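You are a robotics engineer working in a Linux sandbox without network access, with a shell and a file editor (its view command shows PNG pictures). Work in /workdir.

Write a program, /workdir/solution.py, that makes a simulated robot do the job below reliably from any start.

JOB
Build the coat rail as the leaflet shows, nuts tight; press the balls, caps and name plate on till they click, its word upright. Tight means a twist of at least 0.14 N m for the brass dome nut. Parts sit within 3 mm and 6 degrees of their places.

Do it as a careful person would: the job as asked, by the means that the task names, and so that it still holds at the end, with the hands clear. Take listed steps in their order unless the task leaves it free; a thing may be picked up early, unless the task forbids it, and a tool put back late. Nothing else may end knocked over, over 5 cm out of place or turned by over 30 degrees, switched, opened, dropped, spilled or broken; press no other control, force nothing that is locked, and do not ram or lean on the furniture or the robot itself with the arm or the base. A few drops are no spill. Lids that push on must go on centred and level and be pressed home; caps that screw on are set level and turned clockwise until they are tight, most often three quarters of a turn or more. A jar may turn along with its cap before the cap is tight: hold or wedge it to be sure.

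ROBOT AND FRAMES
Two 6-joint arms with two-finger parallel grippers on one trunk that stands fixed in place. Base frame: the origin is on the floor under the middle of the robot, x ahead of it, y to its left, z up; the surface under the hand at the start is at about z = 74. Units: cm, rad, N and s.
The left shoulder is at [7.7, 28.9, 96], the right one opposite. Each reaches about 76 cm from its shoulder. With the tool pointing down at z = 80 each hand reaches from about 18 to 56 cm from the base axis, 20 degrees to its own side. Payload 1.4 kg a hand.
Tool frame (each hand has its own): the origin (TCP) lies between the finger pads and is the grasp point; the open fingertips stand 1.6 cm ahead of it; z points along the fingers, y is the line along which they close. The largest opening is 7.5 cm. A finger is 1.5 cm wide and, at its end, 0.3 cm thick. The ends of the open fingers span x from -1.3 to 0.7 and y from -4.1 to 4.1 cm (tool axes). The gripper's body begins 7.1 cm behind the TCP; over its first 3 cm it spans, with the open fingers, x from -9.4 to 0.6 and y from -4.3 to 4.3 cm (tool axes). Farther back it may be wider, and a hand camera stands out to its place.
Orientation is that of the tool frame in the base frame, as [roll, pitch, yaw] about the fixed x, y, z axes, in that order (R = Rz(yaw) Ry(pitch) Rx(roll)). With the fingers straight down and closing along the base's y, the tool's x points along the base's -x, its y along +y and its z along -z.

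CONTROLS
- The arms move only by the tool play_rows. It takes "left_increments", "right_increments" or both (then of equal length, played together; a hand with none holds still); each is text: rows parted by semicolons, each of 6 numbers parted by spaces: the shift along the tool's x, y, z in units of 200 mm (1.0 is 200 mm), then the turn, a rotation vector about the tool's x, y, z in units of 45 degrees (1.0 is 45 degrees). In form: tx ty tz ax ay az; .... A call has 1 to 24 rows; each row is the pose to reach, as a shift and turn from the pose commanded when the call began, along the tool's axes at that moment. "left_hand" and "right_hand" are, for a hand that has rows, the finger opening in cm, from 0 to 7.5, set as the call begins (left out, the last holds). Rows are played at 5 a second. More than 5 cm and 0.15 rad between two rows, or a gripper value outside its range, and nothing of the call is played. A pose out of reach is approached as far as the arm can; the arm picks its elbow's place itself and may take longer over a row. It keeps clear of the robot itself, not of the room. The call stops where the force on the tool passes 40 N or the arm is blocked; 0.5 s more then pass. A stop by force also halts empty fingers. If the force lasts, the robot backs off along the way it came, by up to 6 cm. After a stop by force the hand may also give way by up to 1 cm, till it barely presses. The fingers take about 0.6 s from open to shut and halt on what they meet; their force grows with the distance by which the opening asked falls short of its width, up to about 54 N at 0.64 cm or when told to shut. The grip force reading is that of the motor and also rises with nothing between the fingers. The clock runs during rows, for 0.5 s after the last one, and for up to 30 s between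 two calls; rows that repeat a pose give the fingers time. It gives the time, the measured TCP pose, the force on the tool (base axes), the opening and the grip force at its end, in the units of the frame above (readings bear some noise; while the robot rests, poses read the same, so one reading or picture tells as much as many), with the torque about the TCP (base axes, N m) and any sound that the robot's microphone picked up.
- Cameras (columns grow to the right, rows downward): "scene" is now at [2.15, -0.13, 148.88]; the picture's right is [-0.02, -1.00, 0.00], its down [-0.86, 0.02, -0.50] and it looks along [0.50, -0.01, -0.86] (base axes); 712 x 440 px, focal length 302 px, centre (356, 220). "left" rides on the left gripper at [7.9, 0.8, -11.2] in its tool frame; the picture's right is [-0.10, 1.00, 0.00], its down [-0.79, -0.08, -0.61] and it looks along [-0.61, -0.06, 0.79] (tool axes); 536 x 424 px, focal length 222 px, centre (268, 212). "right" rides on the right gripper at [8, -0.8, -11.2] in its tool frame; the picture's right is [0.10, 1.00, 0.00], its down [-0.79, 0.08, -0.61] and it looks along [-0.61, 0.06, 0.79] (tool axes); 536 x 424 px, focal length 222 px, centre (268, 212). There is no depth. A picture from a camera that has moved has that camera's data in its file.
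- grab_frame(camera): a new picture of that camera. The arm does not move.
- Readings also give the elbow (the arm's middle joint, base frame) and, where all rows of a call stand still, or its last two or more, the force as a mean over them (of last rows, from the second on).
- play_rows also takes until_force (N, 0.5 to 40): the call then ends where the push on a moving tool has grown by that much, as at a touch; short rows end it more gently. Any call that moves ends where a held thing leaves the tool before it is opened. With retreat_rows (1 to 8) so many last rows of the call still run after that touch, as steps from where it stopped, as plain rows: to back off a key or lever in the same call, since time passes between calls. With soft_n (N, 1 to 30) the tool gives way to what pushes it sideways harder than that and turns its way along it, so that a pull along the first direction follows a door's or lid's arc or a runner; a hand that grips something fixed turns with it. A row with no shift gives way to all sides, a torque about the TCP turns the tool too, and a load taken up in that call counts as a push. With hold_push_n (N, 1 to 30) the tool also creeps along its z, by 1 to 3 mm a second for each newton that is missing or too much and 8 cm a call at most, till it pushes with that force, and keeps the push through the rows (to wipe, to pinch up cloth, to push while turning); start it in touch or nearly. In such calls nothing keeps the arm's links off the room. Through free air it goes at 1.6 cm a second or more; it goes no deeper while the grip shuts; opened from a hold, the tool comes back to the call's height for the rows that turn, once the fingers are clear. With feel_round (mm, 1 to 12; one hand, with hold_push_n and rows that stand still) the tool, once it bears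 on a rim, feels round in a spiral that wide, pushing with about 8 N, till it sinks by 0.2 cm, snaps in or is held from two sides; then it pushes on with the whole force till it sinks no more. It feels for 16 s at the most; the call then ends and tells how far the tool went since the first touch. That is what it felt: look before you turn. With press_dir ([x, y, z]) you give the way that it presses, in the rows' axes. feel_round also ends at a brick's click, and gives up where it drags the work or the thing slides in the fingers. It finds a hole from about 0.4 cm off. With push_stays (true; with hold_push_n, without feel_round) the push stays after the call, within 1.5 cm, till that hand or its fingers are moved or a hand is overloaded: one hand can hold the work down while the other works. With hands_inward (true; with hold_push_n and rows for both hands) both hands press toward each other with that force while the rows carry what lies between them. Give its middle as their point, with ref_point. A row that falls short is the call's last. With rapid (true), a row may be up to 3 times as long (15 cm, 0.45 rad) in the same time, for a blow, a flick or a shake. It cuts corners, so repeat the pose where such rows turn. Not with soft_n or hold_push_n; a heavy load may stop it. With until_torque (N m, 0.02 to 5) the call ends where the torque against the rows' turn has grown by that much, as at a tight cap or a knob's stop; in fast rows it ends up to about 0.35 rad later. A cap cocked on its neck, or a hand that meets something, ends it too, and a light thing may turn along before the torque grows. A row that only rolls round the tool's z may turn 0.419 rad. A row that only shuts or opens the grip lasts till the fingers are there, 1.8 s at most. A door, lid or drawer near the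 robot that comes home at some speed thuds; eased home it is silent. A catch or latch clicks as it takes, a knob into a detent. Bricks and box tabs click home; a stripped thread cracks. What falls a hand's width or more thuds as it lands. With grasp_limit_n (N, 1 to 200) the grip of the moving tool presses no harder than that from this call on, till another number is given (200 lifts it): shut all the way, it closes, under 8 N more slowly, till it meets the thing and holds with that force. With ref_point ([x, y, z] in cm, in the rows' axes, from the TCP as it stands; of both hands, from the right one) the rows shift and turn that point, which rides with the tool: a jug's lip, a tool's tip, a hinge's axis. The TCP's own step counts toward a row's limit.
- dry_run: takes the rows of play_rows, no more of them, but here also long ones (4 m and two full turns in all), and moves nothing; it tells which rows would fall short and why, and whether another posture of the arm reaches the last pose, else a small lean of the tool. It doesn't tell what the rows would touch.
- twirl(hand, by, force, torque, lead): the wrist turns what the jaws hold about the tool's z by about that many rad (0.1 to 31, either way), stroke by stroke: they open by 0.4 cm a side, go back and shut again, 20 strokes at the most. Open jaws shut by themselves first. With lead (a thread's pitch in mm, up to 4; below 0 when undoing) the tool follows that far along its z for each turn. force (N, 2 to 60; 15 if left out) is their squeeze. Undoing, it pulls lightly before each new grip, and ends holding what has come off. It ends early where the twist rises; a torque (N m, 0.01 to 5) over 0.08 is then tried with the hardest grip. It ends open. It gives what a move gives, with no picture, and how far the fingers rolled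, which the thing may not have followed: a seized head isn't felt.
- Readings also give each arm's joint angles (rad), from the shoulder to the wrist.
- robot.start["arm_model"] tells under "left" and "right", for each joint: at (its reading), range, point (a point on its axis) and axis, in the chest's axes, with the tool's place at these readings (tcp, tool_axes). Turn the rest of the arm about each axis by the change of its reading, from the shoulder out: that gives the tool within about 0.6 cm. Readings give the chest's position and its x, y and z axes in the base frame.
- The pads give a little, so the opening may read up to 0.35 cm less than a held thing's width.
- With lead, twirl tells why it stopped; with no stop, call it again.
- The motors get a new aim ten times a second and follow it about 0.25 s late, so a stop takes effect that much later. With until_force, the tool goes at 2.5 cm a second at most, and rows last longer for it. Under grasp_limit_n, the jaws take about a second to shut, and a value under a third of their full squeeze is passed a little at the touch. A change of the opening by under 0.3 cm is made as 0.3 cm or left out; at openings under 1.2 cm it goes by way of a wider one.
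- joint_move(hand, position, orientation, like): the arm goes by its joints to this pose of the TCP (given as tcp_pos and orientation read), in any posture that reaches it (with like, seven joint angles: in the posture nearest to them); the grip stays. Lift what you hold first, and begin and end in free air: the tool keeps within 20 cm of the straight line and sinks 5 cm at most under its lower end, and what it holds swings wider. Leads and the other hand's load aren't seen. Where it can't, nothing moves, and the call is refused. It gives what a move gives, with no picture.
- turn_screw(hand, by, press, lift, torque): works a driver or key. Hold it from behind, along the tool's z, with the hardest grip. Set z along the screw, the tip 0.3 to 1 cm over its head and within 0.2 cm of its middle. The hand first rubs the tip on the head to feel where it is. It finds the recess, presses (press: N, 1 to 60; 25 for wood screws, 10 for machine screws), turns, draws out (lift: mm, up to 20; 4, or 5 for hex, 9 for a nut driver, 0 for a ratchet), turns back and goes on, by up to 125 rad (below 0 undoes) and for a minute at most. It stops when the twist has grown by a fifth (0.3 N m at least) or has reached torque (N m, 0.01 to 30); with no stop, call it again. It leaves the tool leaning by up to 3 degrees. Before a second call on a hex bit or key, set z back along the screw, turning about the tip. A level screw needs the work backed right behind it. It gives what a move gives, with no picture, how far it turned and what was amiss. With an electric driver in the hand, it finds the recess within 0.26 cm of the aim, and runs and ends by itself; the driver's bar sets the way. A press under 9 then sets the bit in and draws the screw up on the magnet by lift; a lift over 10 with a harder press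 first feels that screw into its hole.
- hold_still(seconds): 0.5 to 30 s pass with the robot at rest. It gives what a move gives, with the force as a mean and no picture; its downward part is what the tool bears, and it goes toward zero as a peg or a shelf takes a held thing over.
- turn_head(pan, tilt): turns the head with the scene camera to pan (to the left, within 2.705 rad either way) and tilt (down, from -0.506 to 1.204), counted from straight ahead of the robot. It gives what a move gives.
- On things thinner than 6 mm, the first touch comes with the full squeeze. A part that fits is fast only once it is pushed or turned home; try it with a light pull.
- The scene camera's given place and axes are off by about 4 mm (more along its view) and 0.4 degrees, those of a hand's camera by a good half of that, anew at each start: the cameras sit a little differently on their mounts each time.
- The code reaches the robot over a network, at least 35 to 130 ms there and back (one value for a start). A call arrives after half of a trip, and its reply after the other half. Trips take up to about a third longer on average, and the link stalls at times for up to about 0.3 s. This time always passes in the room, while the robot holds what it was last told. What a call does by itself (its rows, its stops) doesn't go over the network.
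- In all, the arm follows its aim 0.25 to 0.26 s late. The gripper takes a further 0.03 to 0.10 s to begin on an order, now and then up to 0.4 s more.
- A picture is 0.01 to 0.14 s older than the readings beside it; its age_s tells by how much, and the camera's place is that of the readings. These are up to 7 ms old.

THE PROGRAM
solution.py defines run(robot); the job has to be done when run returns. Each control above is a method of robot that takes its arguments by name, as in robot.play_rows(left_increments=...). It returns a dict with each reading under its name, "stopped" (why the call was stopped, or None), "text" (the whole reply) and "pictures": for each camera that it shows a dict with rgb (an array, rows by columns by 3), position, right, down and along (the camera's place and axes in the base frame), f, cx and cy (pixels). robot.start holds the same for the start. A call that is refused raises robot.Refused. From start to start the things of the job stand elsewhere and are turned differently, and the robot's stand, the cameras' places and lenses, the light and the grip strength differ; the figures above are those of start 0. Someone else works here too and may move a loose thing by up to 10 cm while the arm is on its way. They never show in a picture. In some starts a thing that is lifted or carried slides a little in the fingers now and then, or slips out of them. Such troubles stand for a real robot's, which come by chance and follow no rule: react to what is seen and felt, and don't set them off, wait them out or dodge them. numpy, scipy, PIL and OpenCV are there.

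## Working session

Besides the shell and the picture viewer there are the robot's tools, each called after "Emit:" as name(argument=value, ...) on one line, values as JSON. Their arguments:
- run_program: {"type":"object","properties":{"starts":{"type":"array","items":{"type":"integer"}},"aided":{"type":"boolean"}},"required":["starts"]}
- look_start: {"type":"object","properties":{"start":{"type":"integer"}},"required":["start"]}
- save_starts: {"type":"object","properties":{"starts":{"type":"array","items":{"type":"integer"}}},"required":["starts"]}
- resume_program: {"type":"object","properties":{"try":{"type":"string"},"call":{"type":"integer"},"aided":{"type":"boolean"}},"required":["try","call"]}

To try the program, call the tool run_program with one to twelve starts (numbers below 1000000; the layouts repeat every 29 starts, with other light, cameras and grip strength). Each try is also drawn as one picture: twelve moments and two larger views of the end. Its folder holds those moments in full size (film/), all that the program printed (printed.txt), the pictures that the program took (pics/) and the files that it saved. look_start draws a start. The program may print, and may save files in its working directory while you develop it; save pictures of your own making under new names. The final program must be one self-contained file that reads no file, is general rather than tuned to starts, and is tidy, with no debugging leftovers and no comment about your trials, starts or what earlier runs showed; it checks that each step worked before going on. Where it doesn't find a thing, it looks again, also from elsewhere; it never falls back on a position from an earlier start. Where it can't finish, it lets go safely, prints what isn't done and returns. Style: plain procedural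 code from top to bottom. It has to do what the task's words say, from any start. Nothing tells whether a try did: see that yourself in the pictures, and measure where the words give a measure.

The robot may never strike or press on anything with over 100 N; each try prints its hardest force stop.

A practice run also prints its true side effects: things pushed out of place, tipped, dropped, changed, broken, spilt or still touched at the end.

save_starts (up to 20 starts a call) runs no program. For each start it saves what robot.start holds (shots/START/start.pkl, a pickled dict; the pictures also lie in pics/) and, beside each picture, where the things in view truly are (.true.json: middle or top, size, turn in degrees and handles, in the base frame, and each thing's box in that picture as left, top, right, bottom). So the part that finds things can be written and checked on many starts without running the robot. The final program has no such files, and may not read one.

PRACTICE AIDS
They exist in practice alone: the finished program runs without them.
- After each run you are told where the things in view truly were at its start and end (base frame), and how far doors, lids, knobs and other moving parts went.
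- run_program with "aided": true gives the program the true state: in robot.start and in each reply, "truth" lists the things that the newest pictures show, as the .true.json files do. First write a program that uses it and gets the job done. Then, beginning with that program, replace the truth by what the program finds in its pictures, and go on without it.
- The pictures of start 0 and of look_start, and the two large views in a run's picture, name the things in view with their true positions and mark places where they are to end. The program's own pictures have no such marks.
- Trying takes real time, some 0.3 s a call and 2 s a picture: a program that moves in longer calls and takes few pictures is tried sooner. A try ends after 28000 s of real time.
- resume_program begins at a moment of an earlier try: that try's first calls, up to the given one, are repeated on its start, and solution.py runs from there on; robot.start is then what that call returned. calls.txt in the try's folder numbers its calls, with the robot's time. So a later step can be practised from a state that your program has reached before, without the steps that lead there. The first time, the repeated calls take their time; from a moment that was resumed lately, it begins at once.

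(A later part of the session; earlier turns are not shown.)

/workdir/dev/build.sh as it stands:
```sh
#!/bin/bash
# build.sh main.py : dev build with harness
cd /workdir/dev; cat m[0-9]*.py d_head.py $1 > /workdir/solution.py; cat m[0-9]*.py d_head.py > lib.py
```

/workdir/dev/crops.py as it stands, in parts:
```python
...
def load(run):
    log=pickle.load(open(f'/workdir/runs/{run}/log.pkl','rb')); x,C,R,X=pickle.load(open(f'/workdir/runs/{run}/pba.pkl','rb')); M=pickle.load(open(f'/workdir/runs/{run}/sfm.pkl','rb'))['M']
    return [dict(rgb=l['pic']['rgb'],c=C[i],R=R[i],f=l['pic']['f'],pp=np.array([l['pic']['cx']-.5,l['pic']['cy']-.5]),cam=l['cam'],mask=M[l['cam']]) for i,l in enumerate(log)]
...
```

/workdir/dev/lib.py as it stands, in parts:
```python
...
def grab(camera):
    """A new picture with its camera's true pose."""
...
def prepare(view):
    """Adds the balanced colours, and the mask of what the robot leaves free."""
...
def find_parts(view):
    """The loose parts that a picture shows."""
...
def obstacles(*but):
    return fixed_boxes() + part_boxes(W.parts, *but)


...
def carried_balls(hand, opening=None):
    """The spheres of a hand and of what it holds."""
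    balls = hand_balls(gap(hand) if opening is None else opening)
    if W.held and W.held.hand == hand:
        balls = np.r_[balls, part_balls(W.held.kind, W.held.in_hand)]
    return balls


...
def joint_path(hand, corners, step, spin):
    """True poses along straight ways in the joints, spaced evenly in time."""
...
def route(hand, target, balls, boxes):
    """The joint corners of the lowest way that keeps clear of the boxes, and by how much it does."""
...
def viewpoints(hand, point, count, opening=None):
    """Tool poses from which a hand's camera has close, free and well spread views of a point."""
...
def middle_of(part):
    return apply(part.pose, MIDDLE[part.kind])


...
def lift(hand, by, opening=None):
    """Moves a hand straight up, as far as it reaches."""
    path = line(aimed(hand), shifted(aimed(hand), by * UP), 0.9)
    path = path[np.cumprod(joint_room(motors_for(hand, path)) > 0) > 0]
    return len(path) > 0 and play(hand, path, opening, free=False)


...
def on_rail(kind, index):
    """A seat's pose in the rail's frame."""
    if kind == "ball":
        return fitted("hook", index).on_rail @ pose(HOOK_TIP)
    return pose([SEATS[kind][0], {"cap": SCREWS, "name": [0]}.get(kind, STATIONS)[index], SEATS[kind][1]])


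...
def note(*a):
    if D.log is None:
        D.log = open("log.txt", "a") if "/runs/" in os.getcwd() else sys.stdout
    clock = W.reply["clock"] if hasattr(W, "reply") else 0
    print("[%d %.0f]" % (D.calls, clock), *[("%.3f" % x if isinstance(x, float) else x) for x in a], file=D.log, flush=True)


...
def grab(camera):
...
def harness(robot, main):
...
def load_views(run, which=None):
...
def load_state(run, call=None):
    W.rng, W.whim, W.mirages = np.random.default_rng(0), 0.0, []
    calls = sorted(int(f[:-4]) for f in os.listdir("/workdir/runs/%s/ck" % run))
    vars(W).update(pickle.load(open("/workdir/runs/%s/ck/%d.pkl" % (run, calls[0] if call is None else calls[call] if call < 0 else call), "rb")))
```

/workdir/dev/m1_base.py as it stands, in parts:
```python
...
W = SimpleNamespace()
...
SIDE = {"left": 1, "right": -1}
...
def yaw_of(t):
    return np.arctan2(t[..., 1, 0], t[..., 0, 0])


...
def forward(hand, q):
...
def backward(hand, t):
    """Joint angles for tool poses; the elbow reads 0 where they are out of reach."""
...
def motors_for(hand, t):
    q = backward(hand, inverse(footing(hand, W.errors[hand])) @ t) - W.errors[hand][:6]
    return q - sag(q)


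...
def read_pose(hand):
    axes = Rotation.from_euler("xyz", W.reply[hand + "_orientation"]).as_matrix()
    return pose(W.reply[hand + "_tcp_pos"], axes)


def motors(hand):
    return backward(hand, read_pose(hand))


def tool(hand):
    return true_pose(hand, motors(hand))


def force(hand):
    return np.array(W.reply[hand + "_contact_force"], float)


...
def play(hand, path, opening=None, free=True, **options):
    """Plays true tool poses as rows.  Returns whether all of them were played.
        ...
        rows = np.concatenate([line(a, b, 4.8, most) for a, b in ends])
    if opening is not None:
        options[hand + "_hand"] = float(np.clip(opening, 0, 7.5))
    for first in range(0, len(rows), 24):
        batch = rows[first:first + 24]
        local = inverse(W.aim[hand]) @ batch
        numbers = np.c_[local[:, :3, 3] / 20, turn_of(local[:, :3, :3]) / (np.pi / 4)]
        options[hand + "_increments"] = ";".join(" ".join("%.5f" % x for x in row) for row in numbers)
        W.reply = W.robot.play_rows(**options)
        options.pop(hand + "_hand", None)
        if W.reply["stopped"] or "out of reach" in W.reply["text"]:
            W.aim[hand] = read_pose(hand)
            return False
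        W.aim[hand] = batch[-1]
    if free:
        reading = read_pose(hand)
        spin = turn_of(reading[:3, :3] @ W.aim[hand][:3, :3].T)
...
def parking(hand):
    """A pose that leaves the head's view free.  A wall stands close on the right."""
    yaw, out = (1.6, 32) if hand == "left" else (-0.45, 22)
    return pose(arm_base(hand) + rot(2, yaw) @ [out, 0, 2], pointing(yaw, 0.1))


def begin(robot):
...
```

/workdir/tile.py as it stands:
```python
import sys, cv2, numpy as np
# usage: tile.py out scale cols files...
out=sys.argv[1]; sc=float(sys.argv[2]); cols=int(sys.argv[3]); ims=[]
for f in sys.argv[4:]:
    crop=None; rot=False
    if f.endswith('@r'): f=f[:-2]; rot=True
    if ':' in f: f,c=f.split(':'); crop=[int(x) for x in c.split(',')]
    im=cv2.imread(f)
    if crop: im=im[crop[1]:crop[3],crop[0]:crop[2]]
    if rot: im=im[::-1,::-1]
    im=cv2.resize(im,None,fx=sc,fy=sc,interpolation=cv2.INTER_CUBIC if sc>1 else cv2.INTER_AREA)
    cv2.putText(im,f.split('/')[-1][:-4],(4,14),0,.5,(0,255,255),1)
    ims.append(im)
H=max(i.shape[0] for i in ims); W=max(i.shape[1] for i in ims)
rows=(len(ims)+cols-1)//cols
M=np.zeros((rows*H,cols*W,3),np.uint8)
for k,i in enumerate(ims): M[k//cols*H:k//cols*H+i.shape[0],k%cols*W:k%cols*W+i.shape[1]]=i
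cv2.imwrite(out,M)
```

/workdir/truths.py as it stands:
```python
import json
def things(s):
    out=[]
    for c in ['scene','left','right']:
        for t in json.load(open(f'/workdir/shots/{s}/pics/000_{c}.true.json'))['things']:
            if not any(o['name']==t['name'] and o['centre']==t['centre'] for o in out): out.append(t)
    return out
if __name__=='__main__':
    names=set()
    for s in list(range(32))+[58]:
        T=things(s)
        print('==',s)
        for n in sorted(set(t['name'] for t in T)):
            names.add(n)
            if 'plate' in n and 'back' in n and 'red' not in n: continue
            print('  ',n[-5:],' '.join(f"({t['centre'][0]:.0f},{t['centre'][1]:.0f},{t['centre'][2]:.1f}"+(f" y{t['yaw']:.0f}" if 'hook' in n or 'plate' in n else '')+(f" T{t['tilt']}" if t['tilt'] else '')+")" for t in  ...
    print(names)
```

View /workdir/v/a.png

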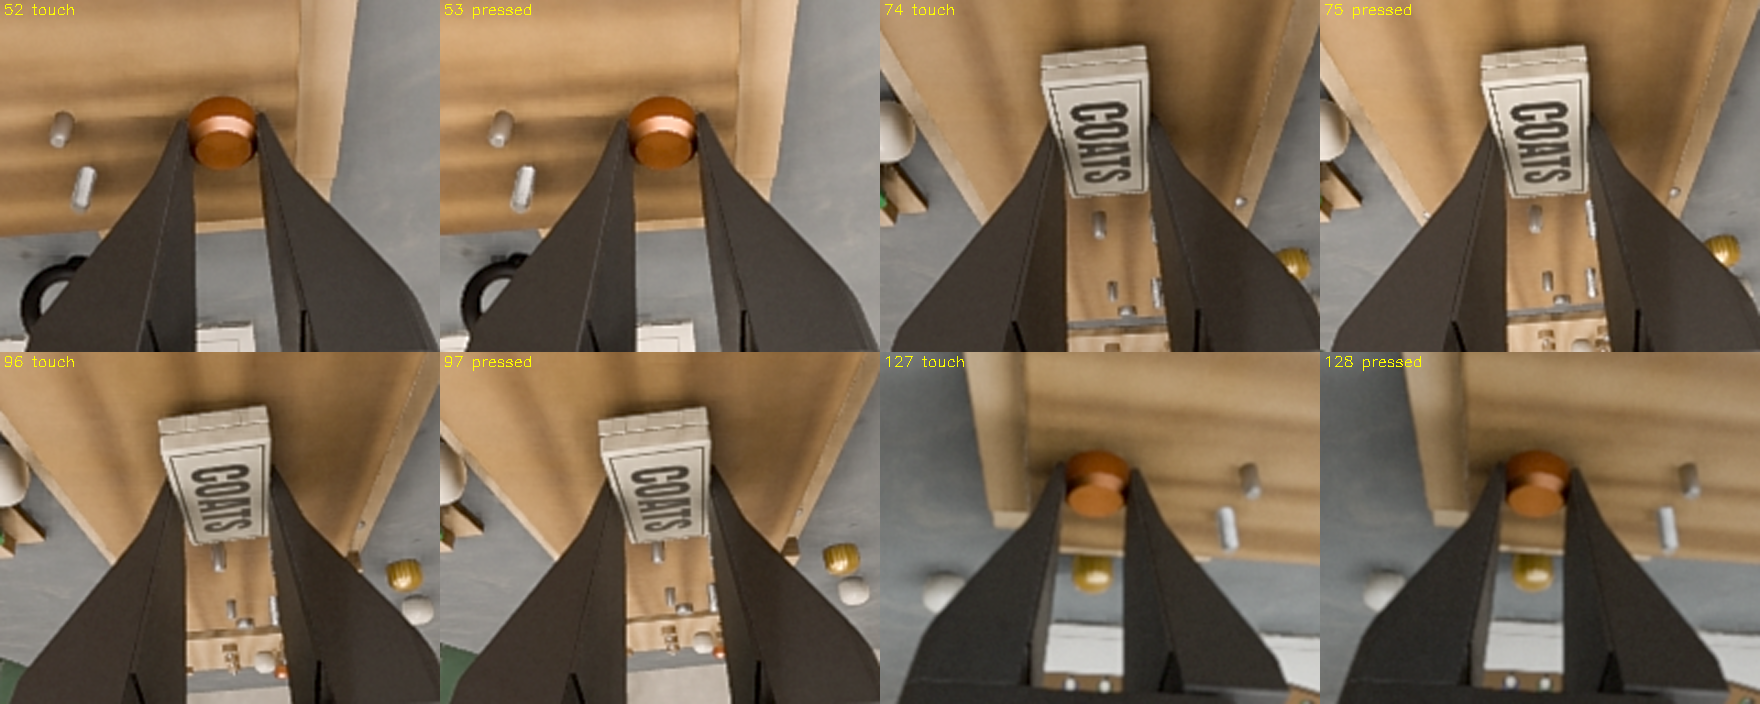

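```bash
cd /workdir; f() { awk -v a=$2 -v b=$3 '{n=substr($1,2)+0; if(n>=a&&n<=b)print}' runs/025_start$1/log.txt | sed -e 's/play_rows//' -e "s/'press_dir': \[[^]]*\]//" | cut -c1-190; echo; }; f 0 126 134; f 0 358 364 | grep -v held; f 1 418 427 | grep -v "held \["; f 1 297 307; f 1 347 359;  f 4 268 275; f 4 313 319| grep -v "held \["; f 3 270 280; f 3 338 348
```

```text
[127 191]    held [0.026 0.009 0.05 ] [0.    0.002 0.   ] [0.42] 1.990
[127 191]    hover [0.078 0.021 0.687] [ 0.03   0.103 -0.032] 0.417 yaw 0 pitch 10
[127 191] CHECKPOINT hover cap 0 call 127 cpu 20 real 202
[128 192]    lower 0.200 [0.072 0.031 0.576] [-1.7 -0.7 -0.1]
[129 193]    lower 0.400 [ 0.093 -0.057  0.476] [-0.1  0.1 -0.2]
[130 194]    lower 0.600 [ 0.01  -0.058  0.238] [-0.1 -0.9 -0.7]
[131 194]    lower 0.800 [ 0.034 -0.095  0.027] [1.6 0.1 3.2]
[132 195]    lower 1.000 [-0.01  -0.085 -0.021] [-1.2  0.   5.5]
[133 195]    held [0.021 0.01  0.065] [ 0.     0.002 -0.   ] [0.42] 1.990
[134 195]    >>  {'hold_push_n': 30, 'feel_round': 4, } ['the left tool went since the first touch: [-0.01, 0.02, -0.01]']
[134 212]    felt [-0.013 -0.144 -0.071] F [ 0.9 -0.2 10.9] T [-0.01  0.02  0.03] gap 1.990

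[358 534]    lower 0.200 [ 0.011 -0.064  0.619] [-0.5  0.9  0. ]
[359 535]    lower 0.400 [-0.069 -0.02   0.43 ] [ 0.5 -0.2  0.4]
[360 536]    lower 0.600 [-0.066 -0.103  0.211] [ 0.1  0.5 -0.4]
[361 537]    lower 0.800 [-0.056 -0.084  0.081] [1.  0.3 3.5]
[362 538]    lower 1.000 [-0.073 -0.095  0.015] [0.2 0.1 7.9]
[364 538]    >>  {'hold_push_n': 30, 'feel_round': 4, } ['the right tool went since the first touch: [0.02, 0.03, -0.01]']
[364 554]    felt [-0.087 -0.025 -0.033] F [-2.9 -0.5  7.8] T [ 0.04 -0.04 -0.04] gap 1.950

[419 674]    hover [ 0.05  -0.013  0.732] [-0.014  0.136 -0.069] 0.303 yaw -20 pitch 51
[419 674] CHECKPOINT hover cap 0 call 419 cpu 45 real 919
[420 674]    lower 0.200 [-0.044 -0.006  0.614] [0.7 0.1 0.1]
[421 675]    lower 0.400 [-0.038 -0.054  0.345] [-0.7 -0.7 -0.3]
[422 676]    lower 0.600 [-0.067 -0.113  0.157] [ 0.3  0.1 -0.2]
[423 677]    lower 0.800 [-0.082 -0.106 -0.011] [0.7 0.3 0.5]
[424 678]    lower 1.000 [-0.007 -0.17  -0.148] [-2.6  0.2  4.5]
[426 678]    >>  {'hold_push_n': 30, 'feel_round': 4, } ['the left tool went since the first touch: [-0.23, 0.08, -0.44]', 'heard: snap', 'stopped in row 3 (left hand): it sank and bears aga
[426 691]    felt [ 0.232 -0.287 -0.322] F [-3.2  1.   1.9] T [-0.01 -0.05 -0.03] gap 1.980

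[297 504]    over [0.07  0.103 0.006] 0.347
[300 507]    down [-0.033  0.021 -0.005] [-1.7  1.7 -1.2]
[301 508]    shut 2.080 2.200
[303 510]    held [-0.005  0.    -0.026] [-0.    -0.001  0.   ] [0.286] 2.080
[305 514]    held [ 0.049 -0.021 -0.21 ] [-0.    -0.001  0.   ] [0.317] 2.080
[307 517]    held [ 0.015 -0.006 -0.219] [-0. -0.  0.] [0.107] 2.080
[307 517] TROUBLE the ball has slipped

[347 580]    held [ 0.016  0.003 -0.188] [-0.  0. -0.] [0.195] 2.080
[347 580]    hover [-0.04  -0.052  2.13 ] [-0.016  0.119 -0.015] 0.310 yaw 0 pitch 20
[349 581]    held [ 0.018  0.    -0.212] [-0.    -0.001 -0.   ] [0.139] 2.080
[349 581]    hover [-0.025  0.007  1.675] [0.027 0.085 0.007] 0.325 yaw 0 pitch 20
[351 582]    held [ 0.015  0.002 -0.211] [-0.     0.001 -0.   ] [0.161] 2.080
[351 582]    hover [-0.01   0.168  1.281] [-0.001 -0.061 -0.011] 0.330 yaw 0 pitch 20
[353 583]    held [ 0.018 -0.012 -0.256] [-0. -0. -0.] [0.2] 2.080
[353 583]    hover [-0.051  0.078  0.966] [-0.007 -0.157 -0.008] 0.311 yaw 0 pitch 20
[355 584]    held [ 0.018  0.004 -0.208] [-0.    -0.001 -0.   ] [0.134] 2.080
[355 584]    hover [-0.058 -0.052  1.783] [ 0.058 -0.09   0.019] 0.289 yaw 0 pitch 20
[357 585]    held [ 0.016  0.005 -0.193] [-0.  0. -0.] [0.147] 2.080
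[357 585]    hover [ 0.067 -0.057  1.735] [ 0.008  0.022 -0.008] 0.297 yaw 0 pitch 20
[359 586]    held [ 0.019  0.005 -0.22 ] [-0.    -0.001  0.   ] [0.116] 2.080
[359 586] TROUBLE the ball has slipped

[268 446]    over [ 0.004 -0.09   0.05 ] 0.534
[270 448]    down [-0.033 -0.011  0.103] [-1.9 -0.6  0.2]
[271 449]    shut 2.050 2.200
[273 451]    held [ 0.034 -0.002 -0.156] [0.    0.001 0.   ] [0.27] 2.050
[275 454]    held [ 0.013 -0.005 -0.156] [ 0.  0. -0.] [0.093] 2.050
[275 454] TROUBLE the ball has slipped

[314 518]    hover [0.03  0.009 1.024] [ 0.003 -0.013 -0.024] 0.349 yaw -0 pitch 40
[314 518] CHECKPOINT hover ball 0 call 314 cpu 36 real 742
[315 519]    lower 0.200 [ 0.189 -0.018  0.794] [-2.1  0.7  0.4]
[316 520]    lower 0.400 [0.248 0.03  0.772] [-1.3 -0.7  4.4]
[318 520]    >>  {'hold_push_n': 30, 'feel_round': 4, } ['the left tool went since the first touch: [1.03, 0.29, -6.04]', 'stopped in row 3 (left hand): it sank and bears again, or is held f
[318 525]    felt [ 1.603  0.156 -5.153] F [-1.2 -0.8  0.8] T [ 0.02 -0.05 -0.01] gap 2.090
[319 525] TROUBLE the ball has slipped

[270 440]    over [-0.044  0.181  0.039] 0.373
[272 442]    down [-0.016 -0.022  0.017] [-2.2 -1.9  0.9]
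[273 443]    shut 1.950 2.050
[275 444]    held [ 0.025 -0.008 -0.083] [-0.     0.007  0.   ] [0.479] 1.950
[277 447]    held [ 0.033 -0.034 -0.041] [ 0.     0.003 -0.   ] [0.534] 1.950
[279 450]    held [ 0.023 -0.025 -0.062] [ 0.001  0.005 -0.   ] [0.439] 1.950
[280 450]    >>  {} ['stopped in row 15 (right hand): the held thing left the tool; the commanded pose is now the measured one']
[280 454] TROUBLE the arm was stopped on its way

[339 546]    down [ 0.04  -0.066 -0.003] [ 0.3 -0.1  0.2]
[340 548]    shut 1.980 2.050
[342 549]    held [-0.017 -0.     0.043] [-0.    -0.003 -0.   ] [0.587] 1.980
[345 556]    held [-0.032 -0.007  0.019] [-0.    -0.007 -0.   ] [0.624] 1.980
[347 559]    held [-0.035 -0.019  0.04 ] [-0.001 -0.007 -0.   ] [0.548] 1.980
[348 559]    >>  {} ['stopped in row 4 (left hand): the held thing left the tool; the commanded pose is now the measured one']
[348 561] TROUBLE the arm was stopped on its way
```

```bash
cd /workdir; grep -h "left the tool" runs/02[45]*/log.txt | cut -c1-120; grep -c "left the tool" runs/02[45]*/log.txt; grep -h "snap" runs/025_start1/log.txt | sed "s/.*\] *\['the/the/"; grep -h "TROUBLE" runs/025_start3/log.txt runs/025_start0/log.txt; tail -n 32 runs/025_start0/log.txt | cut -c1-170 | grep -v "held \["; sed -n '279,281p;346,349p' runs/025_start3/calls.txt | cut -c1-300
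```

```text
[433 672]    >> play_rows {} ['stopped in row 4 (left hand): the held thing left the tool; the commanded pose is now the
[280 450]    >> play_rows {} ['stopped in row 15 (right hand): the held thing left the tool; the commanded pose is now t
[348 559]    >> play_rows {} ['stopped in row 4 (left hand): the held thing left the tool; the commanded pose is now the
runs/024_start1/log.txt:0
runs/024_start3/log.txt:0
runs/025_start0/log.txt:1
runs/025_start1/log.txt:0
runs/025_start2/log.txt:0
runs/025_start3/log.txt:2
runs/025_start4/log.txt:0
runs/025_start5/log.txt:0
[426 678]    >> play_rows {'hold_push_n': 30, 'feel_round': 4, 'press_dir': [np.float64(0.795422426027388), np.float64(-0.030721740119271212), np.float64(0.6052762500352616)]} ['the left tool went since the first touch: [-0.23, 0.08, -0.44]', 'heard: snap', 'stopped in row 3 (left hand): it sank and bears again, or is held from two sides; the commanded pose is now the measured one']
[124 206] TROUBLE the cap is not held fit for its seat
[191 304] TROUBLE the cap does not sit in its place
[280 454] TROUBLE the arm was stopped on its way
[348 561] TROUBLE the arm was stopped on its way
[407 630] TROUBLE the rail cannot be made out
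[463 712] TROUBLE the arm was stopped on its way
[465 718] TROUBLE the arm was stopped on its way
[207 314] TROUBLE the name does not sit in its place
[267 399] TROUBLE the name does not sit in its place
[385 587] TROUBLE a plate cannot be gripped
[395 611] TROUBLE a plate cannot be gripped
[434 674] TROUBLE the hook has slipped
[514 776] TROUBLE the hook does not sit in its place
[481 748]    hover [0.141 0.042 2.491 0.141 0.044 2.517] [ 0.022  0.061 -0.006] 0.495 yaw -1 pitch 10
[483 749]    hover [0.016 0.092 2.092 0.016 0.099 2.101] [ 0.03   0.042 -0.013] 0.446 yaw -0 pitch 9
[485 750]    hover [-0.032  0.104  1.814 -0.032  0.106  1.82 ] [ 0.    -0.01   0.011] 0.448 yaw -0 pitch 9
[487 751]    hover [0.056 0.091 1.384 0.056 0.087 1.379] [-0.021 -0.192 -0.009] 0.460 yaw -1 pitch 9
[489 752]    hover [-0.124 -0.03   1.882 -0.124 -0.027  1.88 ] [ 0.022 -0.178  0.033] 0.485 yaw -1 pitch 9
[491 753]    hover [-0.148 -0.02   1.811 -0.148 -0.018  1.809] [ 0.021 -0.149  0.035] 0.464 yaw -1 pitch 9
[493 754]    hover [0.129 0.021 1.758 0.129 0.025 1.759] [-0.057 -0.203 -0.014] 0.475 yaw -1 pitch 9
[495 755]    hover [0.05  0.015 1.58  0.05  0.017 1.58 ] [-0.056 -0.215 -0.027] 0.459 yaw -1 pitch 9
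[495 755] CHECKPOINT hover hook 0 call 495 cpu 55 real 919
[496 756]    lower 0.200 [-0.082  0.071  1.311] [ 1.4 -0.4 -0.3]
[497 756]    lower 0.400 [-0.042  0.06   1.16 ] [ 0.2  0.2 -0.3]
[498 757]    lower 0.600 [-0.031  0.033  0.991] [-2.3 -0.1  2.8]
[499 758]    lower 0.800 [0.083 0.018 0.844] [-0.4  0.1  0.2]
[500 759]    lower 1.000 [ 0.093 -0.     0.514] [-0.9  0.7 -0.1]
[501 759]    lower 1.200 [0.103 0.049 0.265] [0.6 1.5 0.1]
[502 760]    lower 1.400 [0.065 0.021 0.037] [-1.2  0.5  0.1]
[503 761]    lower 1.600 [ 0.081  0.012 -0.158] [-2.3  0.8 -0.3]
[504 762]    lower 1.800 [ 0.102 -0.017 -0.298] [-0.4  0.7 -0.8]
[514 776]    rail [0.045 0.134 0.029] -0.000 [0.436 0.168 0.392] [-2.01   0.407  1.18 ]
[514 776] check hook 0 [ 0.034 -0.064 -0.51 ] [-0.002 -0.002 -0.004] [0.592 0.423 0.516]
[514 776]       truth [53.2, 24.4, 79.9] err [ 0.12  0.4  -0.28] yaw -90.000 tilt 0
[514 776] TROUBLE the hook does not sit in its place
[515 778] CHECKPOINT done hook 0 call 515 cpu 56 real 944
[517 784] END cpu 56 real 949
279 450.1 s grab_frame
280 454.0 s play_rows
281 455.4 s play_rows
346 558.9 s play_rows
347 559.0 s grab_frame
348 560.8 s play_rows
349 562.2 s play_rows
```

View /workdir/runs/025_start3/film.png

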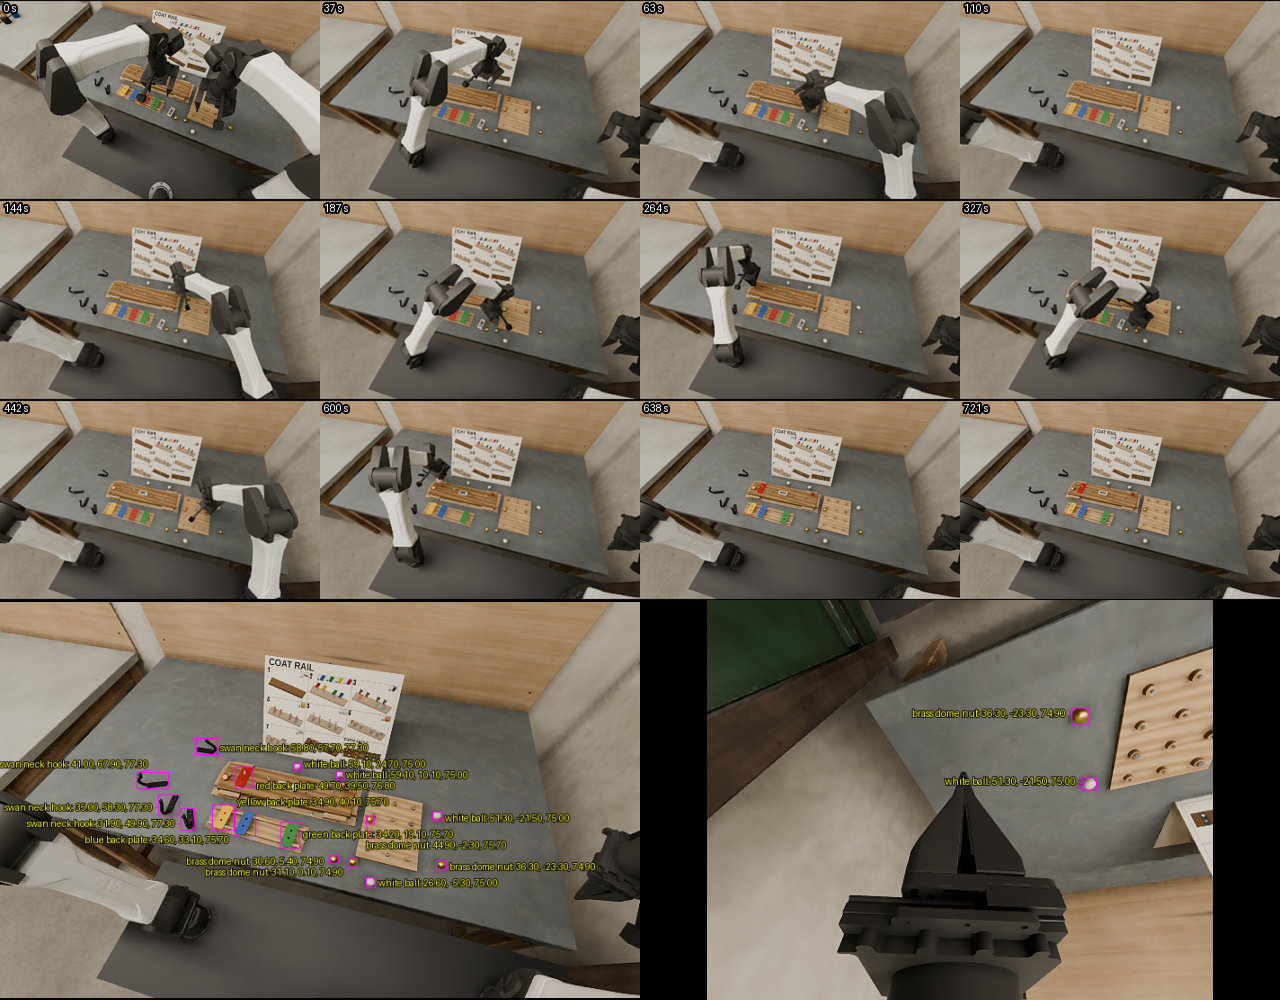

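```bash
cd /workdir; f() { awk -v a=$2 -v b=$3 '{n=substr($1,2)+0; if(n>=a&&n<=b)print}' runs/025_start$1/log.txt | sed -e 's/play_rows//' -e "s/'press_dir': \[[^]]*\]//" | cut -c1-190; echo; }; f 0 427 434; f 3 459 466; ls runs/025_start3/film; tail -n 8 runs/025_start3/calls.txt; cd dev; export OMP_NUM_THREADS=1; cat > t21.py <<'E'
from dv import *
load_state('025_start3',-1)
for h in SIDE: print(h,tool(h)[:3,3],motors(h),W.reply[h+'_elbow'],force(h), W.reply[h+'_joint angles'])
print(W.table[:3,3],yaw_of(W.table))
V=load_views('025_start3'); 
for v in V[-4:]: print(v.n,v.tag,v.camera,getattr(v,'q',None))
E
python t21.py
```

```text
[427 665] examine left hook [35. -9. 77.] -> [35.166 -9.063 77.131] tilt 0 yaw 0 [0.563 0.575 0.571]
[427 665]       truth [34.9, -9.3, 77.3] err [ 0.27  0.24 -0.17] yaw -90.000 tilt 0
[427 665] plan left direct 0.036 3.300 yaw 0 pitch 10 [1.8]
[429 669]    over [-0.149 -0.124 -0.05 ] 0.488
[431 671]    down [ 0.008 -0.021  0.011] [-1.   0.7  2.4]
[432 672]    shut 1.720 1.800
[433 672]    >>  {} ['stopped in row 4 (left hand): the held thing left the tool; the commanded pose is now the measured one']
[434 674]    held [ 0.032 -0.021 -0.262] [ 0.002 -0.004 -0.003] [0.056] 0.000
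[434 674] TROUBLE the hook has slipped

[459 698]    rail [ 0.318  0.05  -0.294] -0.004 [0.329 0.195 0.354] [-2.961  1.018  3.903]
[459 698] check plate 0 [0.018 0.144 0.107] [ 0.018 -0.     0.   ] [0.454 0.376 0.529]
[459 698]       truth [49.7, 39.5, 76.8] err [ 0.54  0.07 -0.07] yaw -91.000 tilt 0
[459 698] CHECKPOINT done plate 0 call 459 cpu 54 real 847
[463 704]    >>  {'left_hand': 4.0} ['stopped in row 18 (left hand): the arm was blocked; the commanded pose is now the measured one']
[463 712] TROUBLE the arm was stopped on its way
[464 712]    >>  {} ['stopped in row 3 (left hand): the arm was blocked; the commanded pose is now the measured one']
[465 713]    >>  {} ['stopped in row 17 (left hand): the arm was blocked; the commanded pose is now the measured one']
[465 718] TROUBLE the arm was stopped on its way
[466 719] CHECKPOINT done hook 0 call 466 cpu 57 real 866

00_0s.png
01_37s.png
02_63s.png
03_110s.png
04_144s.png
05_187s.png
06_264s.png
07_327s.png
08_442s.png
09_600s.png
10_638s.png
11_721s.png
460 703.2 s play_rows
461 704.0 s play_rows
462 704.1 s grab_frame
463 711.7 s play_rows
464 713.4 s play_rows
465 717.9 s play_rows
466 719.1 s play_rows
467 720.5 s play_rows
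left [  5.131  62.038 100.333] [ 1.496  0.261  1.425  1.49  -0.037 -0.038] [6.71, 38.79, 121.51] [ 0.4 -1.8 -1.5] [-1.496, 0.262, 0.0, 1.426, 1.489, 1.607, 0.038]
right [ 25.875 -39.578  97.904] [-0.433 -0.11   1.913  1.252  0.016  0.025] [5.21, -29.6, 122.21] [ 0.3 -0.5  0.2] [-0.433, -0.11, 0.0, 1.913, 1.251, 1.587, 0.026]
[64.05  24.666 74.   ] 0.017453292519943295
155 check left [0.306 0.629 1.775 0.154 0.092 0.129]
156 check left [ 0.167  1.013  0.944  0.965 -0.222 -0.714]
157 check left [0.059 0.923 1.085 1.114 0.179 1.505]
158 check scene None
```

```bash
cd /workdir; python tile.py v/a.png 1 2 runs/025_start3/film/11_721s.png runs/025_start3/film/10_638s.png 2>&1 | tail -1; ls v/a.png* ; python - <<'E'
import pickle
s=pickle.load(open('/workdir/shots/3/start.pkl','rb'))
for j in s['arm_model']['left']['joints'] if 'joints' in s['arm_model']['left'] else s['arm_model']['left']: print(j)
E
```

```text
v/a.png
at
range
point
axis
slides
tcp
tool_axes
```

```bash
cd /workdir; python - <<'E'
import pickle
s=pickle.load(open('/workdir/shots/3/start.pkl','rb'))
print(s['arm_model']['left']['range'])
E
grep bundle -A3 runs/025_start3/log.txt | cut -c1-600 | tail -4
```

```text
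[[-2.58309, 3.01942], [-1.53589, 2.05949], [0.0, 0.0], [0.03491, 3.05433], [-1.53589, 1.53589], [0.03491, 3.10669], [-2.05949, 2.05949]]
[68 96] bundle 327 [(16, np.float64(-0.01)), (17, np.float64(0.01)), (72, np.float64(0.01))] [64 17 22 23 23 56 40 38 56 37 48 35 26 29 20 33 29 18  1 10 25 36 31 45 28 55 32 47 20 39 34] 0.280 {'left': array([ 0.005, -0.014,  0.001, -0.142,  0.009, -0.065,  0.008,  0.061,  0.303, -0.002, -0.001, -0.001,  0.069,  0.175,  0.058,  0.001,  0.   ]), 'right': array([-0.007, -0.007, -0.005, -0.008, -0.01 , -0.017, -0.094, -0.165,  0.138, -0.   ,  0.001,  0.001,  0.062, -0.086, -0.219,  0.002,  0.003])} [-0.104 -0.228 -0.051  0.005 -0.003  0.003]
[68 96] rail [0.119 0.312 0.074] -0.001 [0.502 0.636 0.507 0.468 0.448 0.497 0.561 0.578 0.339 0.406 0.433 0.457 0.474 0.484 0.522]
[68 96] CHECKPOINT calibrated call 68 cpu 16 real 97
[70 110] ['red', 'yellow', 'green', 'blue']
```

View /workdir/v/a.png

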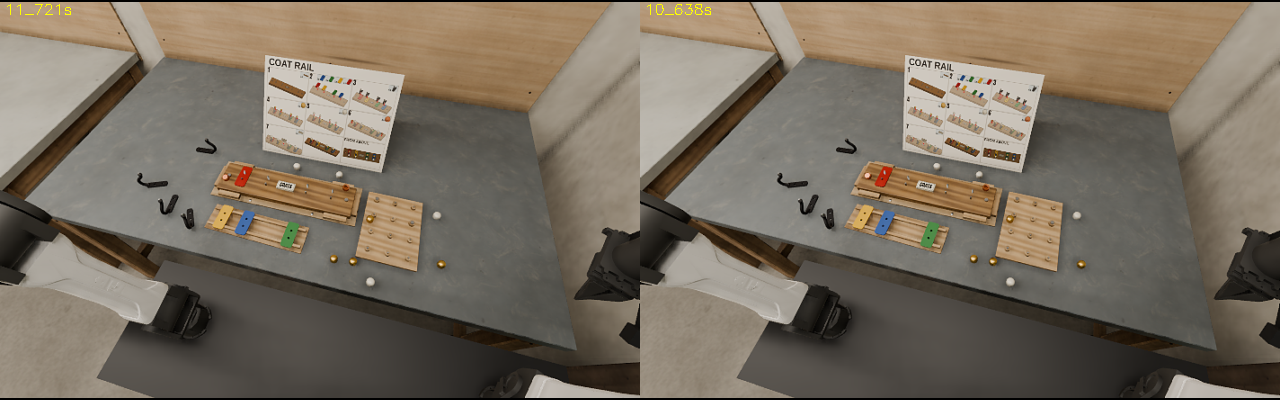

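```bash
cd /workdir/dev; export OMP_NUM_THREADS=1; cat > t21.py <<'E'
from dv import *
load_state('025_start3',459)
V=load_views('025_start3',[158]); v=prepare(V[0]); h='left'
W.parts=find_parts(v); W.aim[h]=forward(h,motors_for(h,parking(h)))
W.reply['left_tcp_pos']=W.aim[h][:3,3]; W.reply['left_orientation']=Rotation.from_matrix(W.aim[h][:3,:3]).as_euler('xyz'); W.whim=0
seat=W.rail@on_rail('hook',0)
part=min([p for p in W.parts if p.kind=='hook'], key=lambda one: np.linalg.norm(middle_of(one) - seat[:3, 3]) + 60 * W.whim * W.rng.random())
print(middle_of(part))
T=viewpoints(h,middle_of(part),3,4.0)
c,sp=route(h,T[0],carried_balls(h,4.0),obstacles()); print(c,sp)
P=joint_path(h,c,4.5,.14)
for p in P: print(p[:3,3].round(1),motors_for(h,p).round(2))
E
python t21.py
```

```text
[59.007 57.838 77.   ]
[[ 1.502  0.263  1.517  1.408 -0.029 -0.027]
 [ 1.502  0.263  1.517  1.408 -0.029 -0.027]
 [ 0.418  1.267  0.575  0.771 -0.324 -0.502]
 [ 0.418  1.267  0.575  0.771 -0.324 -0.502]] 0.7
[ 6.5 63.4 97.6] [ 1.46  0.3   1.48  1.38 -0.04 -0.05]
[ 9.7 66.  96.8] [ 1.37  0.38  1.4   1.33 -0.06 -0.08]
[13.2 68.2 95.9] [ 1.29  0.46  1.33  1.28 -0.09 -0.12]
[16.9 69.9 94.9] [ 1.21  0.53  1.27  1.24 -0.11 -0.15]
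[20.8 71.2 93.9] [ 1.14  0.6   1.2   1.19 -0.13 -0.19]
[24.8 72.  92.9] [ 1.06  0.67  1.13  1.15 -0.15 -0.22]
[28.9 72.3 91.9] [ 0.99  0.74  1.07  1.11 -0.17 -0.25]
[33.  72.2 90.8] [ 0.92  0.8   1.01  1.07 -0.19 -0.28]
[37.  71.7 89.7] [ 0.85  0.87  0.95  1.03 -0.21 -0.31]
[41.  70.8 88.6] [ 0.78  0.93  0.89  0.99 -0.22 -0.34]
[44.8 69.5 87.5] [ 0.72  0.99  0.83  0.95 -0.24 -0.37]
[48.5 67.9 86.4] [ 0.65  1.05  0.78  0.91 -0.26 -0.4 ]
[52.1 65.9 85.3] [ 0.59  1.11  0.72  0.87 -0.28 -0.43]
[55.4 63.5 84.2] [ 0.52  1.17  0.67  0.83 -0.3  -0.46]
[58.2 61.2 83.2] [ 0.46  1.22  0.62  0.8  -0.31 -0.48]
[59.8 59.7 82.6] [ 0.43  1.26  0.59  0.78 -0.32 -0.5 ]
[60.4 59.1 82.4] [ 0.42  1.27  0.57  0.77 -0.32 -0.5 ]
```

```bash
cd /workdir; grep -l "blocked" runs/*/log.txt runs/*/printed.txt; cat runs/025_start3/printed.txt | head; tail -n 12 runs/025_start3/calls.txt; head -3 runs/025_start3/calls.txt; cd dev; cat > y6.py <<'E'

def main(robot):
    begin(robot)
    aim = dict(W.aim)
    load_state("025_start3", 459)
    W.reply, W.aim, W.working = robot.start, aim, None
    for hand in SIDE:
        play(hand, joint_path(hand, np.array([motors(hand), motors_for(hand, parking(hand))]), 4.5, 0.14))
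    h = "left"
    c = np.array([[1.502, 0.263, 1.517, 1.408, -0.029, -0.027], [0.418, 1.267, 0.575, 0.771, -0.324, -0.502]])
    for k in range(3):
        for cc in (c, c[::-1]):
            P = joint_path(h, cc, 4.5, .14)
            aim = forward(h, motors_for(h, P[-1]))
            ok = play(h, np.r_[P, P[-1:]], 4.0)
            note(ok, motors(h), (read_pose(h) - aim)[:3, 3], force(h), W.reply["left_torque"], W.reply["left_elbow"])
            grab("scene"); grab("left")
            lift(h, 3)
            note(motors(h), force(h))

def run(robot):
    harness(robot, main)
E
./build.sh y6.py
```

```text
runs/008_start2/log.txt
runs/025_start3/log.txt
456 692.7 s play_rows
457 692.8 s grab_frame
458 697.7 s play_rows
459 697.8 s grab_frame
460 703.2 s play_rows
461 704.0 s play_rows
462 704.1 s grab_frame
463 711.7 s play_rows
464 713.4 s play_rows
465 717.9 s play_rows
466 719.1 s play_rows
467 720.5 s play_rows
1 3.8 s play_rows
2 6.6 s play_rows
3 7.8 s turn_head
```

Emit:
run_program(starts=[3])

```text
start 3: the program ran to its end; ended at 44 s after 26 calls; force stops 0; side effects: none; picture: runs/026_start3/film.png
truly, at the start (base frame, cm): red back plate middle [34.4, 26.1, 75.7], turned -92.0 degrees; swan neck hook middle [35.0, 58.3, 77.3], turned -82.0 degrees; yellow back plate middle [34.9, 40.1, 75.7], turned -92.0 degrees; green back plate middle [34.2, 19.1, 75.7], turned -92.0 degrees; swan neck hook middle [31.9, 49.9, 77.3], turned -58.0 degrees; blue back plate middle [34.6, 33.1, 75.7], turned -92.0 degrees; swan neck hook middle [58.8, 57.7, 77.3], turned 3.0 degrees; brass dome nut middle [36.3, -23.3, 74.9], turned 174.0 degrees; white ball middle [26.6, -5.3, 75.0], turned -32.0 degrees; brass dome nut middle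 [44.9, -2.3, 75.7], turned 127.0 degrees; white ball middle [51.3, -21.5, 75.0], turned 38.0 degrees; brass dome nut middle [30.6, 5.4, 74.9], turned -149.0 degrees; white ball middle [59.1, 24.7, 75.0], turned 120.0 degrees; brass dome nut middle [31.1, 0.1, 74.9], turned -44.0 degrees; white ball middle [59.1, 10.1, 75.0], turned -117.0 degrees; copper cover cap middle [46.6, -14.4, 76.3], turned -91.0 degrees
truly, at the end (base frame, cm): red back plate middle [34.4, 26.1, 75.7], turned -92.0 degrees; swan neck hook middle [35.0, 58.3, 77.3], turned -82.0 degrees; yellow back plate middle [34.9, 40.1, 75.7], turned -92.0 degrees; swan neck hook middle [41.0, 67.9, 77.3], turned -158.0 degrees; green back plate middle [34.2, 19.1, 75.7], turned -92.0 degrees; swan neck hook middle [31.9, 49.9, 77.3], turned -58.0 degrees; blue back plate middle [34.6, 33.1, 75.7], turned -92.0 degrees; swan neck hook middle [58.8, 57.7, 77.3], turned 3.0 degrees; brass dome nut middle [36.3, -23.3, 74.9], turned 174.0 degrees; white ball middle [26.6, -5.3, 75.0], turned -32.0 degrees; brass dome nut middle [44.9, -2.3, 75.7], turned 127.0 degrees; white ball middle [51.3, -21.5, 75.0], turned 38.0 degrees; brass dome nut middle [30.6, 5.4, 74.9], turned -149.0 degrees; white ball middle [59.1, 24.7, 75.0], turned 120.0 degrees; brass dome nut middle [31.1, 0.1, 74.9], turned -44.0 degrees; white ball middle [59.1, 10.1, 75.0], turned -117.0 degrees
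```

```bash
cd /workdir; cat runs/026_start3/log.txt | cut -c1-220
```

```text
[3 7]    >> play_rows {'left_hand': 4.0} ['stopped in row 18 (left hand): the arm was blocked; the commanded pose is now the measured one']
[3 12] False [ 0.421  1.302  0.523  0.838 -0.318 -0.505] [-0.816 -0.293 -0.912] [ 3.8  2.1 -0.4] [0.01, 0.06, 0.0] [31.09, 41.2, 103.0]
[6 12]    >> play_rows {} ['stopped in row 3 (left hand): the arm was blocked; the commanded pose is now the measured one']
[6 13] [ 0.421  1.344  0.375  0.983 -0.317 -0.505] [ 2.2  1.  -1. ]
[7 18] True [ 1.511  0.242  1.566  1.348 -0.006 -0.015] [ 0.089  0.24  -0.728] [ 0.3 -1.3 -0.7] [-0.01, -0.01, 0.03] [6.5, 38.29, 121.62]
[10 19] [ 1.513  0.248  1.474  1.453 -0.007 -0.016] [-0.6 -2.3 -1.6]
[11 19]    >> play_rows {'left_hand': 4.0} ['stopped in row 18 (left hand): the arm was blocked; the commanded pose is now the measured one']
[11 24] False [ 0.417  1.259  0.576  0.779 -0.315 -0.504] [ 0.034 -0.203  0.358] [4.1 1.9 0. ] [0.02, 0.0, 0.01] [30.78, 41.02, 104.11]
[14 24]    >> play_rows {} ['stopped in row 4 (left hand): the arm was blocked; the commanded pose is now the measured one']
[14 26] [ 0.417  1.286  0.428  0.947 -0.317 -0.505] [3.5 1.4 0.9]
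[15 30] True [ 1.507  0.247  1.558  1.351 -0.005 -0.022] [ 0.259  0.35  -0.678] [ 0.2 -2.1 -1. ] [0.06, -0.01, -0.01] [6.51, 38.4, 121.6]
[18 32] [ 1.507  0.256  1.471  1.453 -0.004 -0.021] [-0.3 -1.9 -0.5]
[19 32]    >> play_rows {'left_hand': 4.0} ['stopped in row 18 (left hand): the arm was blocked; the commanded pose is now the measured one']
[19 36] False [ 0.419  1.257  0.575  0.768 -0.31  -0.506] [ 0.324 -0.083  0.618] [1.1 0.1 0.2] [0.03, -0.05, 0.0] [30.78, 41.01, 104.2]
[22 36]    >> play_rows {} ['stopped in row 4 (left hand): the arm was blocked; the commanded pose is now the measured one']
[22 38] [ 0.419  1.326  0.357  0.982 -0.308 -0.503] [ 2.3  0.6 -0.6]
[23 43] True [ 1.513  0.236  1.581  1.333 -0.001 -0.02 ] [ 0.129  0.22  -0.958] [ 0.5 -1.9  0.1] [0.02, 0.02, -0.03] [6.5, 38.19, 121.67]
[26 44] [ 1.516  0.245  1.454  1.476 -0.001 -0.016] [ 1.1 -1.5 -1.6]
[26 44] END cpu 1 real 37
```

```bash
cd /workdir; grep -B1 -A1 blocked runs/008_start2/log.txt | cut -c1-200 | head; cd dev; export OMP_NUM_THREADS=1; cat > t22.py <<'E'
from dv import *
import glob
for f in sorted(glob.glob('/workdir/runs/02[1345]*/views.pkl')):
    V=pickle.load(open(f,'rb')); Q=np.array([v['q'] for v in V if 'q' in v])
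    k=np.argsort(Q[:,2])[:3]; print(f.split('/')[3],Q[k][:,[1,2]].round(2).tolist())
E
python t22.py
```

```text
[2 3]    >> play_rows {} ['the right forearm leant on something, up to 38 N', 'hardest press of base, trunk or arm so far: 36 N', 'stops so far: 1', 'stopped in row 11 (right hand): the arm was blocke
[3 6]    >> turn_head {'pan': 0.25, 'tilt': 1.0} ['the right forearm leant on something, up to 8 N', 'hardest press of base, trunk or arm so far: 36 N', 'stops so far: 1']
--
[63 74]    >> play_rows {} ['hardest press of base, trunk or arm so far: 36 N', 'stops so far: 1']
[65 76]    >> play_rows {} ['the right forearm leant on something, up to 36 N', 'hardest press of base, trunk or arm so far: 36 N', 'stops so far: 2', 'stopped in row 15 (right hand): the arm was bloc
[65 80] bundle 360 35 [46 20 78 22 18 62 18 55 15 50 25 17 31 22 38 32 38 48 34 71 76 85 86 60 37 82 72 49 34] 0.276 [-0.001 -0.    -0.01   0.001 -0.007 -0.033 -0.117  0.015  0.118 -0.204 -0.131  0.18
021_start0 [[1.23, 0.52], [1.26, 0.54], [1.11, 0.57]]
021_start15 [[1.23, 0.49], [1.15, 0.62], [1.15, 0.63]]
021_start22 [[1.21, 0.49], [1.23, 0.54], [1.17, 0.59]]
021_start24 [[1.01, 0.66], [1.15, 0.66], [1.17, 0.68]]
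021_start5 [[1.13, 0.5], [1.27, 0.56], [1.2, 0.62]]
021_start9 [[1.22, 0.5], [1.18, 0.5], [1.19, 0.5]]
023_start0 [[1.14, 0.52], [1.02, 0.75], [1.06, 0.82]]
023_start1 [[0.98, 0.75], [1.03, 0.79], [0.95, 0.86]]
023_start2 [[1.07, 0.6], [1.24, 0.63], [1.03, 0.73]]
023_start3 [[1.17, 0.51], [1.0, 0.73], [0.86, 0.84]]
023_start4 [[1.07, 0.56], [1.04, 0.57], [1.19, 0.69]]
023_start5 [[1.13, 0.5], [1.13, 0.66], [0.88, 0.75]]
023_start6 [[1.03, 0.58], [1.03, 0.65], [1.08, 0.7]]
023_start7 [[1.12, 0.56], [0.97, 0.89], [0.84, 1.01]]
023_start8 [[1.23, 0.6], [1.0, 0.65], [1.01, 0.69]]
023_start9 [[1.14, 0.57], [1.05, 0.62], [1.0, 0.65]]
024_start1 [[1.22, 0.5], [1.26, 0.53], [1.25, 0.54]]
024_start3 [[1.17, 0.52], [1.28, 0.55], [1.28, 0.56]]
025_start0 [[1.14, 0.53], [1.21, 0.54], [1.19, 0.66]]
025_start1 [[1.45, 0.51], [1.23, 0.54], [1.26, 0.61]]
025_start2 [[1.23, 0.5], [1.17, 0.6], [1.24, 0.63]]
025_start3 [[1.17, 0.5], [1.2, 0.63], [1.16, 0.65]]
025_start4 [[1.08, 0.52], [1.08, 0.53], [1.06, 0.53]]
025_start5 [[1.14, 0.48], [1.13, 0.65], [0.88, 0.75]]
```

```bash
cd /workdir/dev; cat > y6.py <<'E'

def main(robot):
    begin(robot)
    aim = dict(W.aim)
    load_state("025_start3", 459)
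    W.reply, W.aim, W.working = robot.start, aim, None
    for hand in SIDE:
        play(hand, joint_path(hand, np.array([motors(hand), motors_for(hand, parking(hand))]), 4.5, 0.14))
    h = "left"
    q0 = np.array([0.418, 1.2, 0.575, 0.771, -0.324, -0.502])
    for d in ([0]*6, [0]*6, [0,0,0,0,.324,0], [0,0,0,0,0,.5], [0,0,0,0,.324,.5], [0,0,0,0,.6,0], [0,0,0,0,0,-.6], [0,-.1,.2,-.1,0,0], [0,-.2,.4,-.2,0,0], [0,-.3,0,0,0,0], [0,0,0,-.4,0,0], [0,-.1,0,.4,0,0], [.3,0,0,0,0,0], [-.3,-.1,0,0,0,0]):
        q = q0 + d
        P = joint_path(h, np.array([backward(h, W.aim[h]), q]), 2, .1)
        aim = forward(h, q)
        ok = play(h, np.r_[P, P[-1:]], 4.0)
        ok2 = play(h, P[-1:])
        note(d, ok, ok2, motors(h) - q, (read_pose(h) - aim)[:3, 3], force(h))

def run(robot):
    harness(robot, main)
E
./build.sh y6.py
```

```text
(no output)
```

Emit:
run_program(starts=[3])

```text
start 3: the program ran to its end; ended at 61 s after 31 calls; force stops 0; side effects: none; picture: runs/027_start3/film.png
truly, at the start (base frame, cm): red back plate middle [34.4, 26.1, 75.7], turned -92.0 degrees; swan neck hook middle [35.0, 58.3, 77.3], turned -82.0 degrees; yellow back plate middle [34.9, 40.1, 75.7], turned -92.0 degrees; green back plate middle [34.2, 19.1, 75.7], turned -92.0 degrees; swan neck hook middle [31.9, 49.9, 77.3], turned -58.0 degrees; blue back plate middle [34.6, 33.1, 75.7], turned -92.0 degrees; swan neck hook middle [58.8, 57.7, 77.3], turned 3.0 degrees; brass dome nut middle [36.3, -23.3, 74.9], turned 174.0 degrees; white ball middle [26.6, -5.3, 75.0], turned -32.0 degrees; brass dome nut middle [44.9, -2.3, 75.7], turned 127.0 degrees; white ball middle [51.3, -21.5, 75.0], turned 38.0 degrees; brass dome nut middle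 [30.6, 5.4, 74.9], turned -149.0 degrees; white ball middle [59.1, 24.7, 75.0], turned 120.0 degrees; brass dome nut middle [31.1, 0.1, 74.9], turned -44.0 degrees; white ball middle [59.1, 10.1, 75.0], turned -117.0 degrees; copper cover cap middle [46.6, -14.4, 76.3], turned -91.0 degrees
truly, at the end (base frame, cm): red back plate middle [34.4, 26.1, 75.7], turned -92.0 degrees; yellow back plate middle [34.9, 40.1, 75.7], turned -92.0 degrees; swan neck hook middle [41.0, 67.9, 77.3], turned -158.0 degrees; green back plate middle [34.2, 19.1, 75.7], turned -92.0 degrees; swan neck hook middle [31.9, 49.9, 77.3], turned -58.0 degrees; blue back plate middle [34.6, 33.1, 75.7], turned -92.0 degrees; swan neck hook middle [58.8, 57.7, 77.3], turned 3.0 degrees; brass dome nut middle [36.3, -23.3, 74.9], turned 174.0 degrees; white ball middle [26.6, -5.3, 75.0], turned -32.0 degrees; brass dome nut middle [44.9, -2.3, 75.7], turned 127.0 degrees; white ball middle [51.3, -21.5, 75.0], turned 38.0 degrees; brass dome nut middle [30.6, 5.4, 74.9], turned -149.0 degrees; white ball middle [59.1, 24.7, 75.0], turned 120.0 degrees; brass dome nut middle [31.1, 0.1, 74.9], turned -44.0 degrees; white ball middle [59.1, 10.1, 75.0], turned -117.0 degrees; copper cover cap middle [46.6, -14.4, 76.3], turned -91.0 degrees
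```

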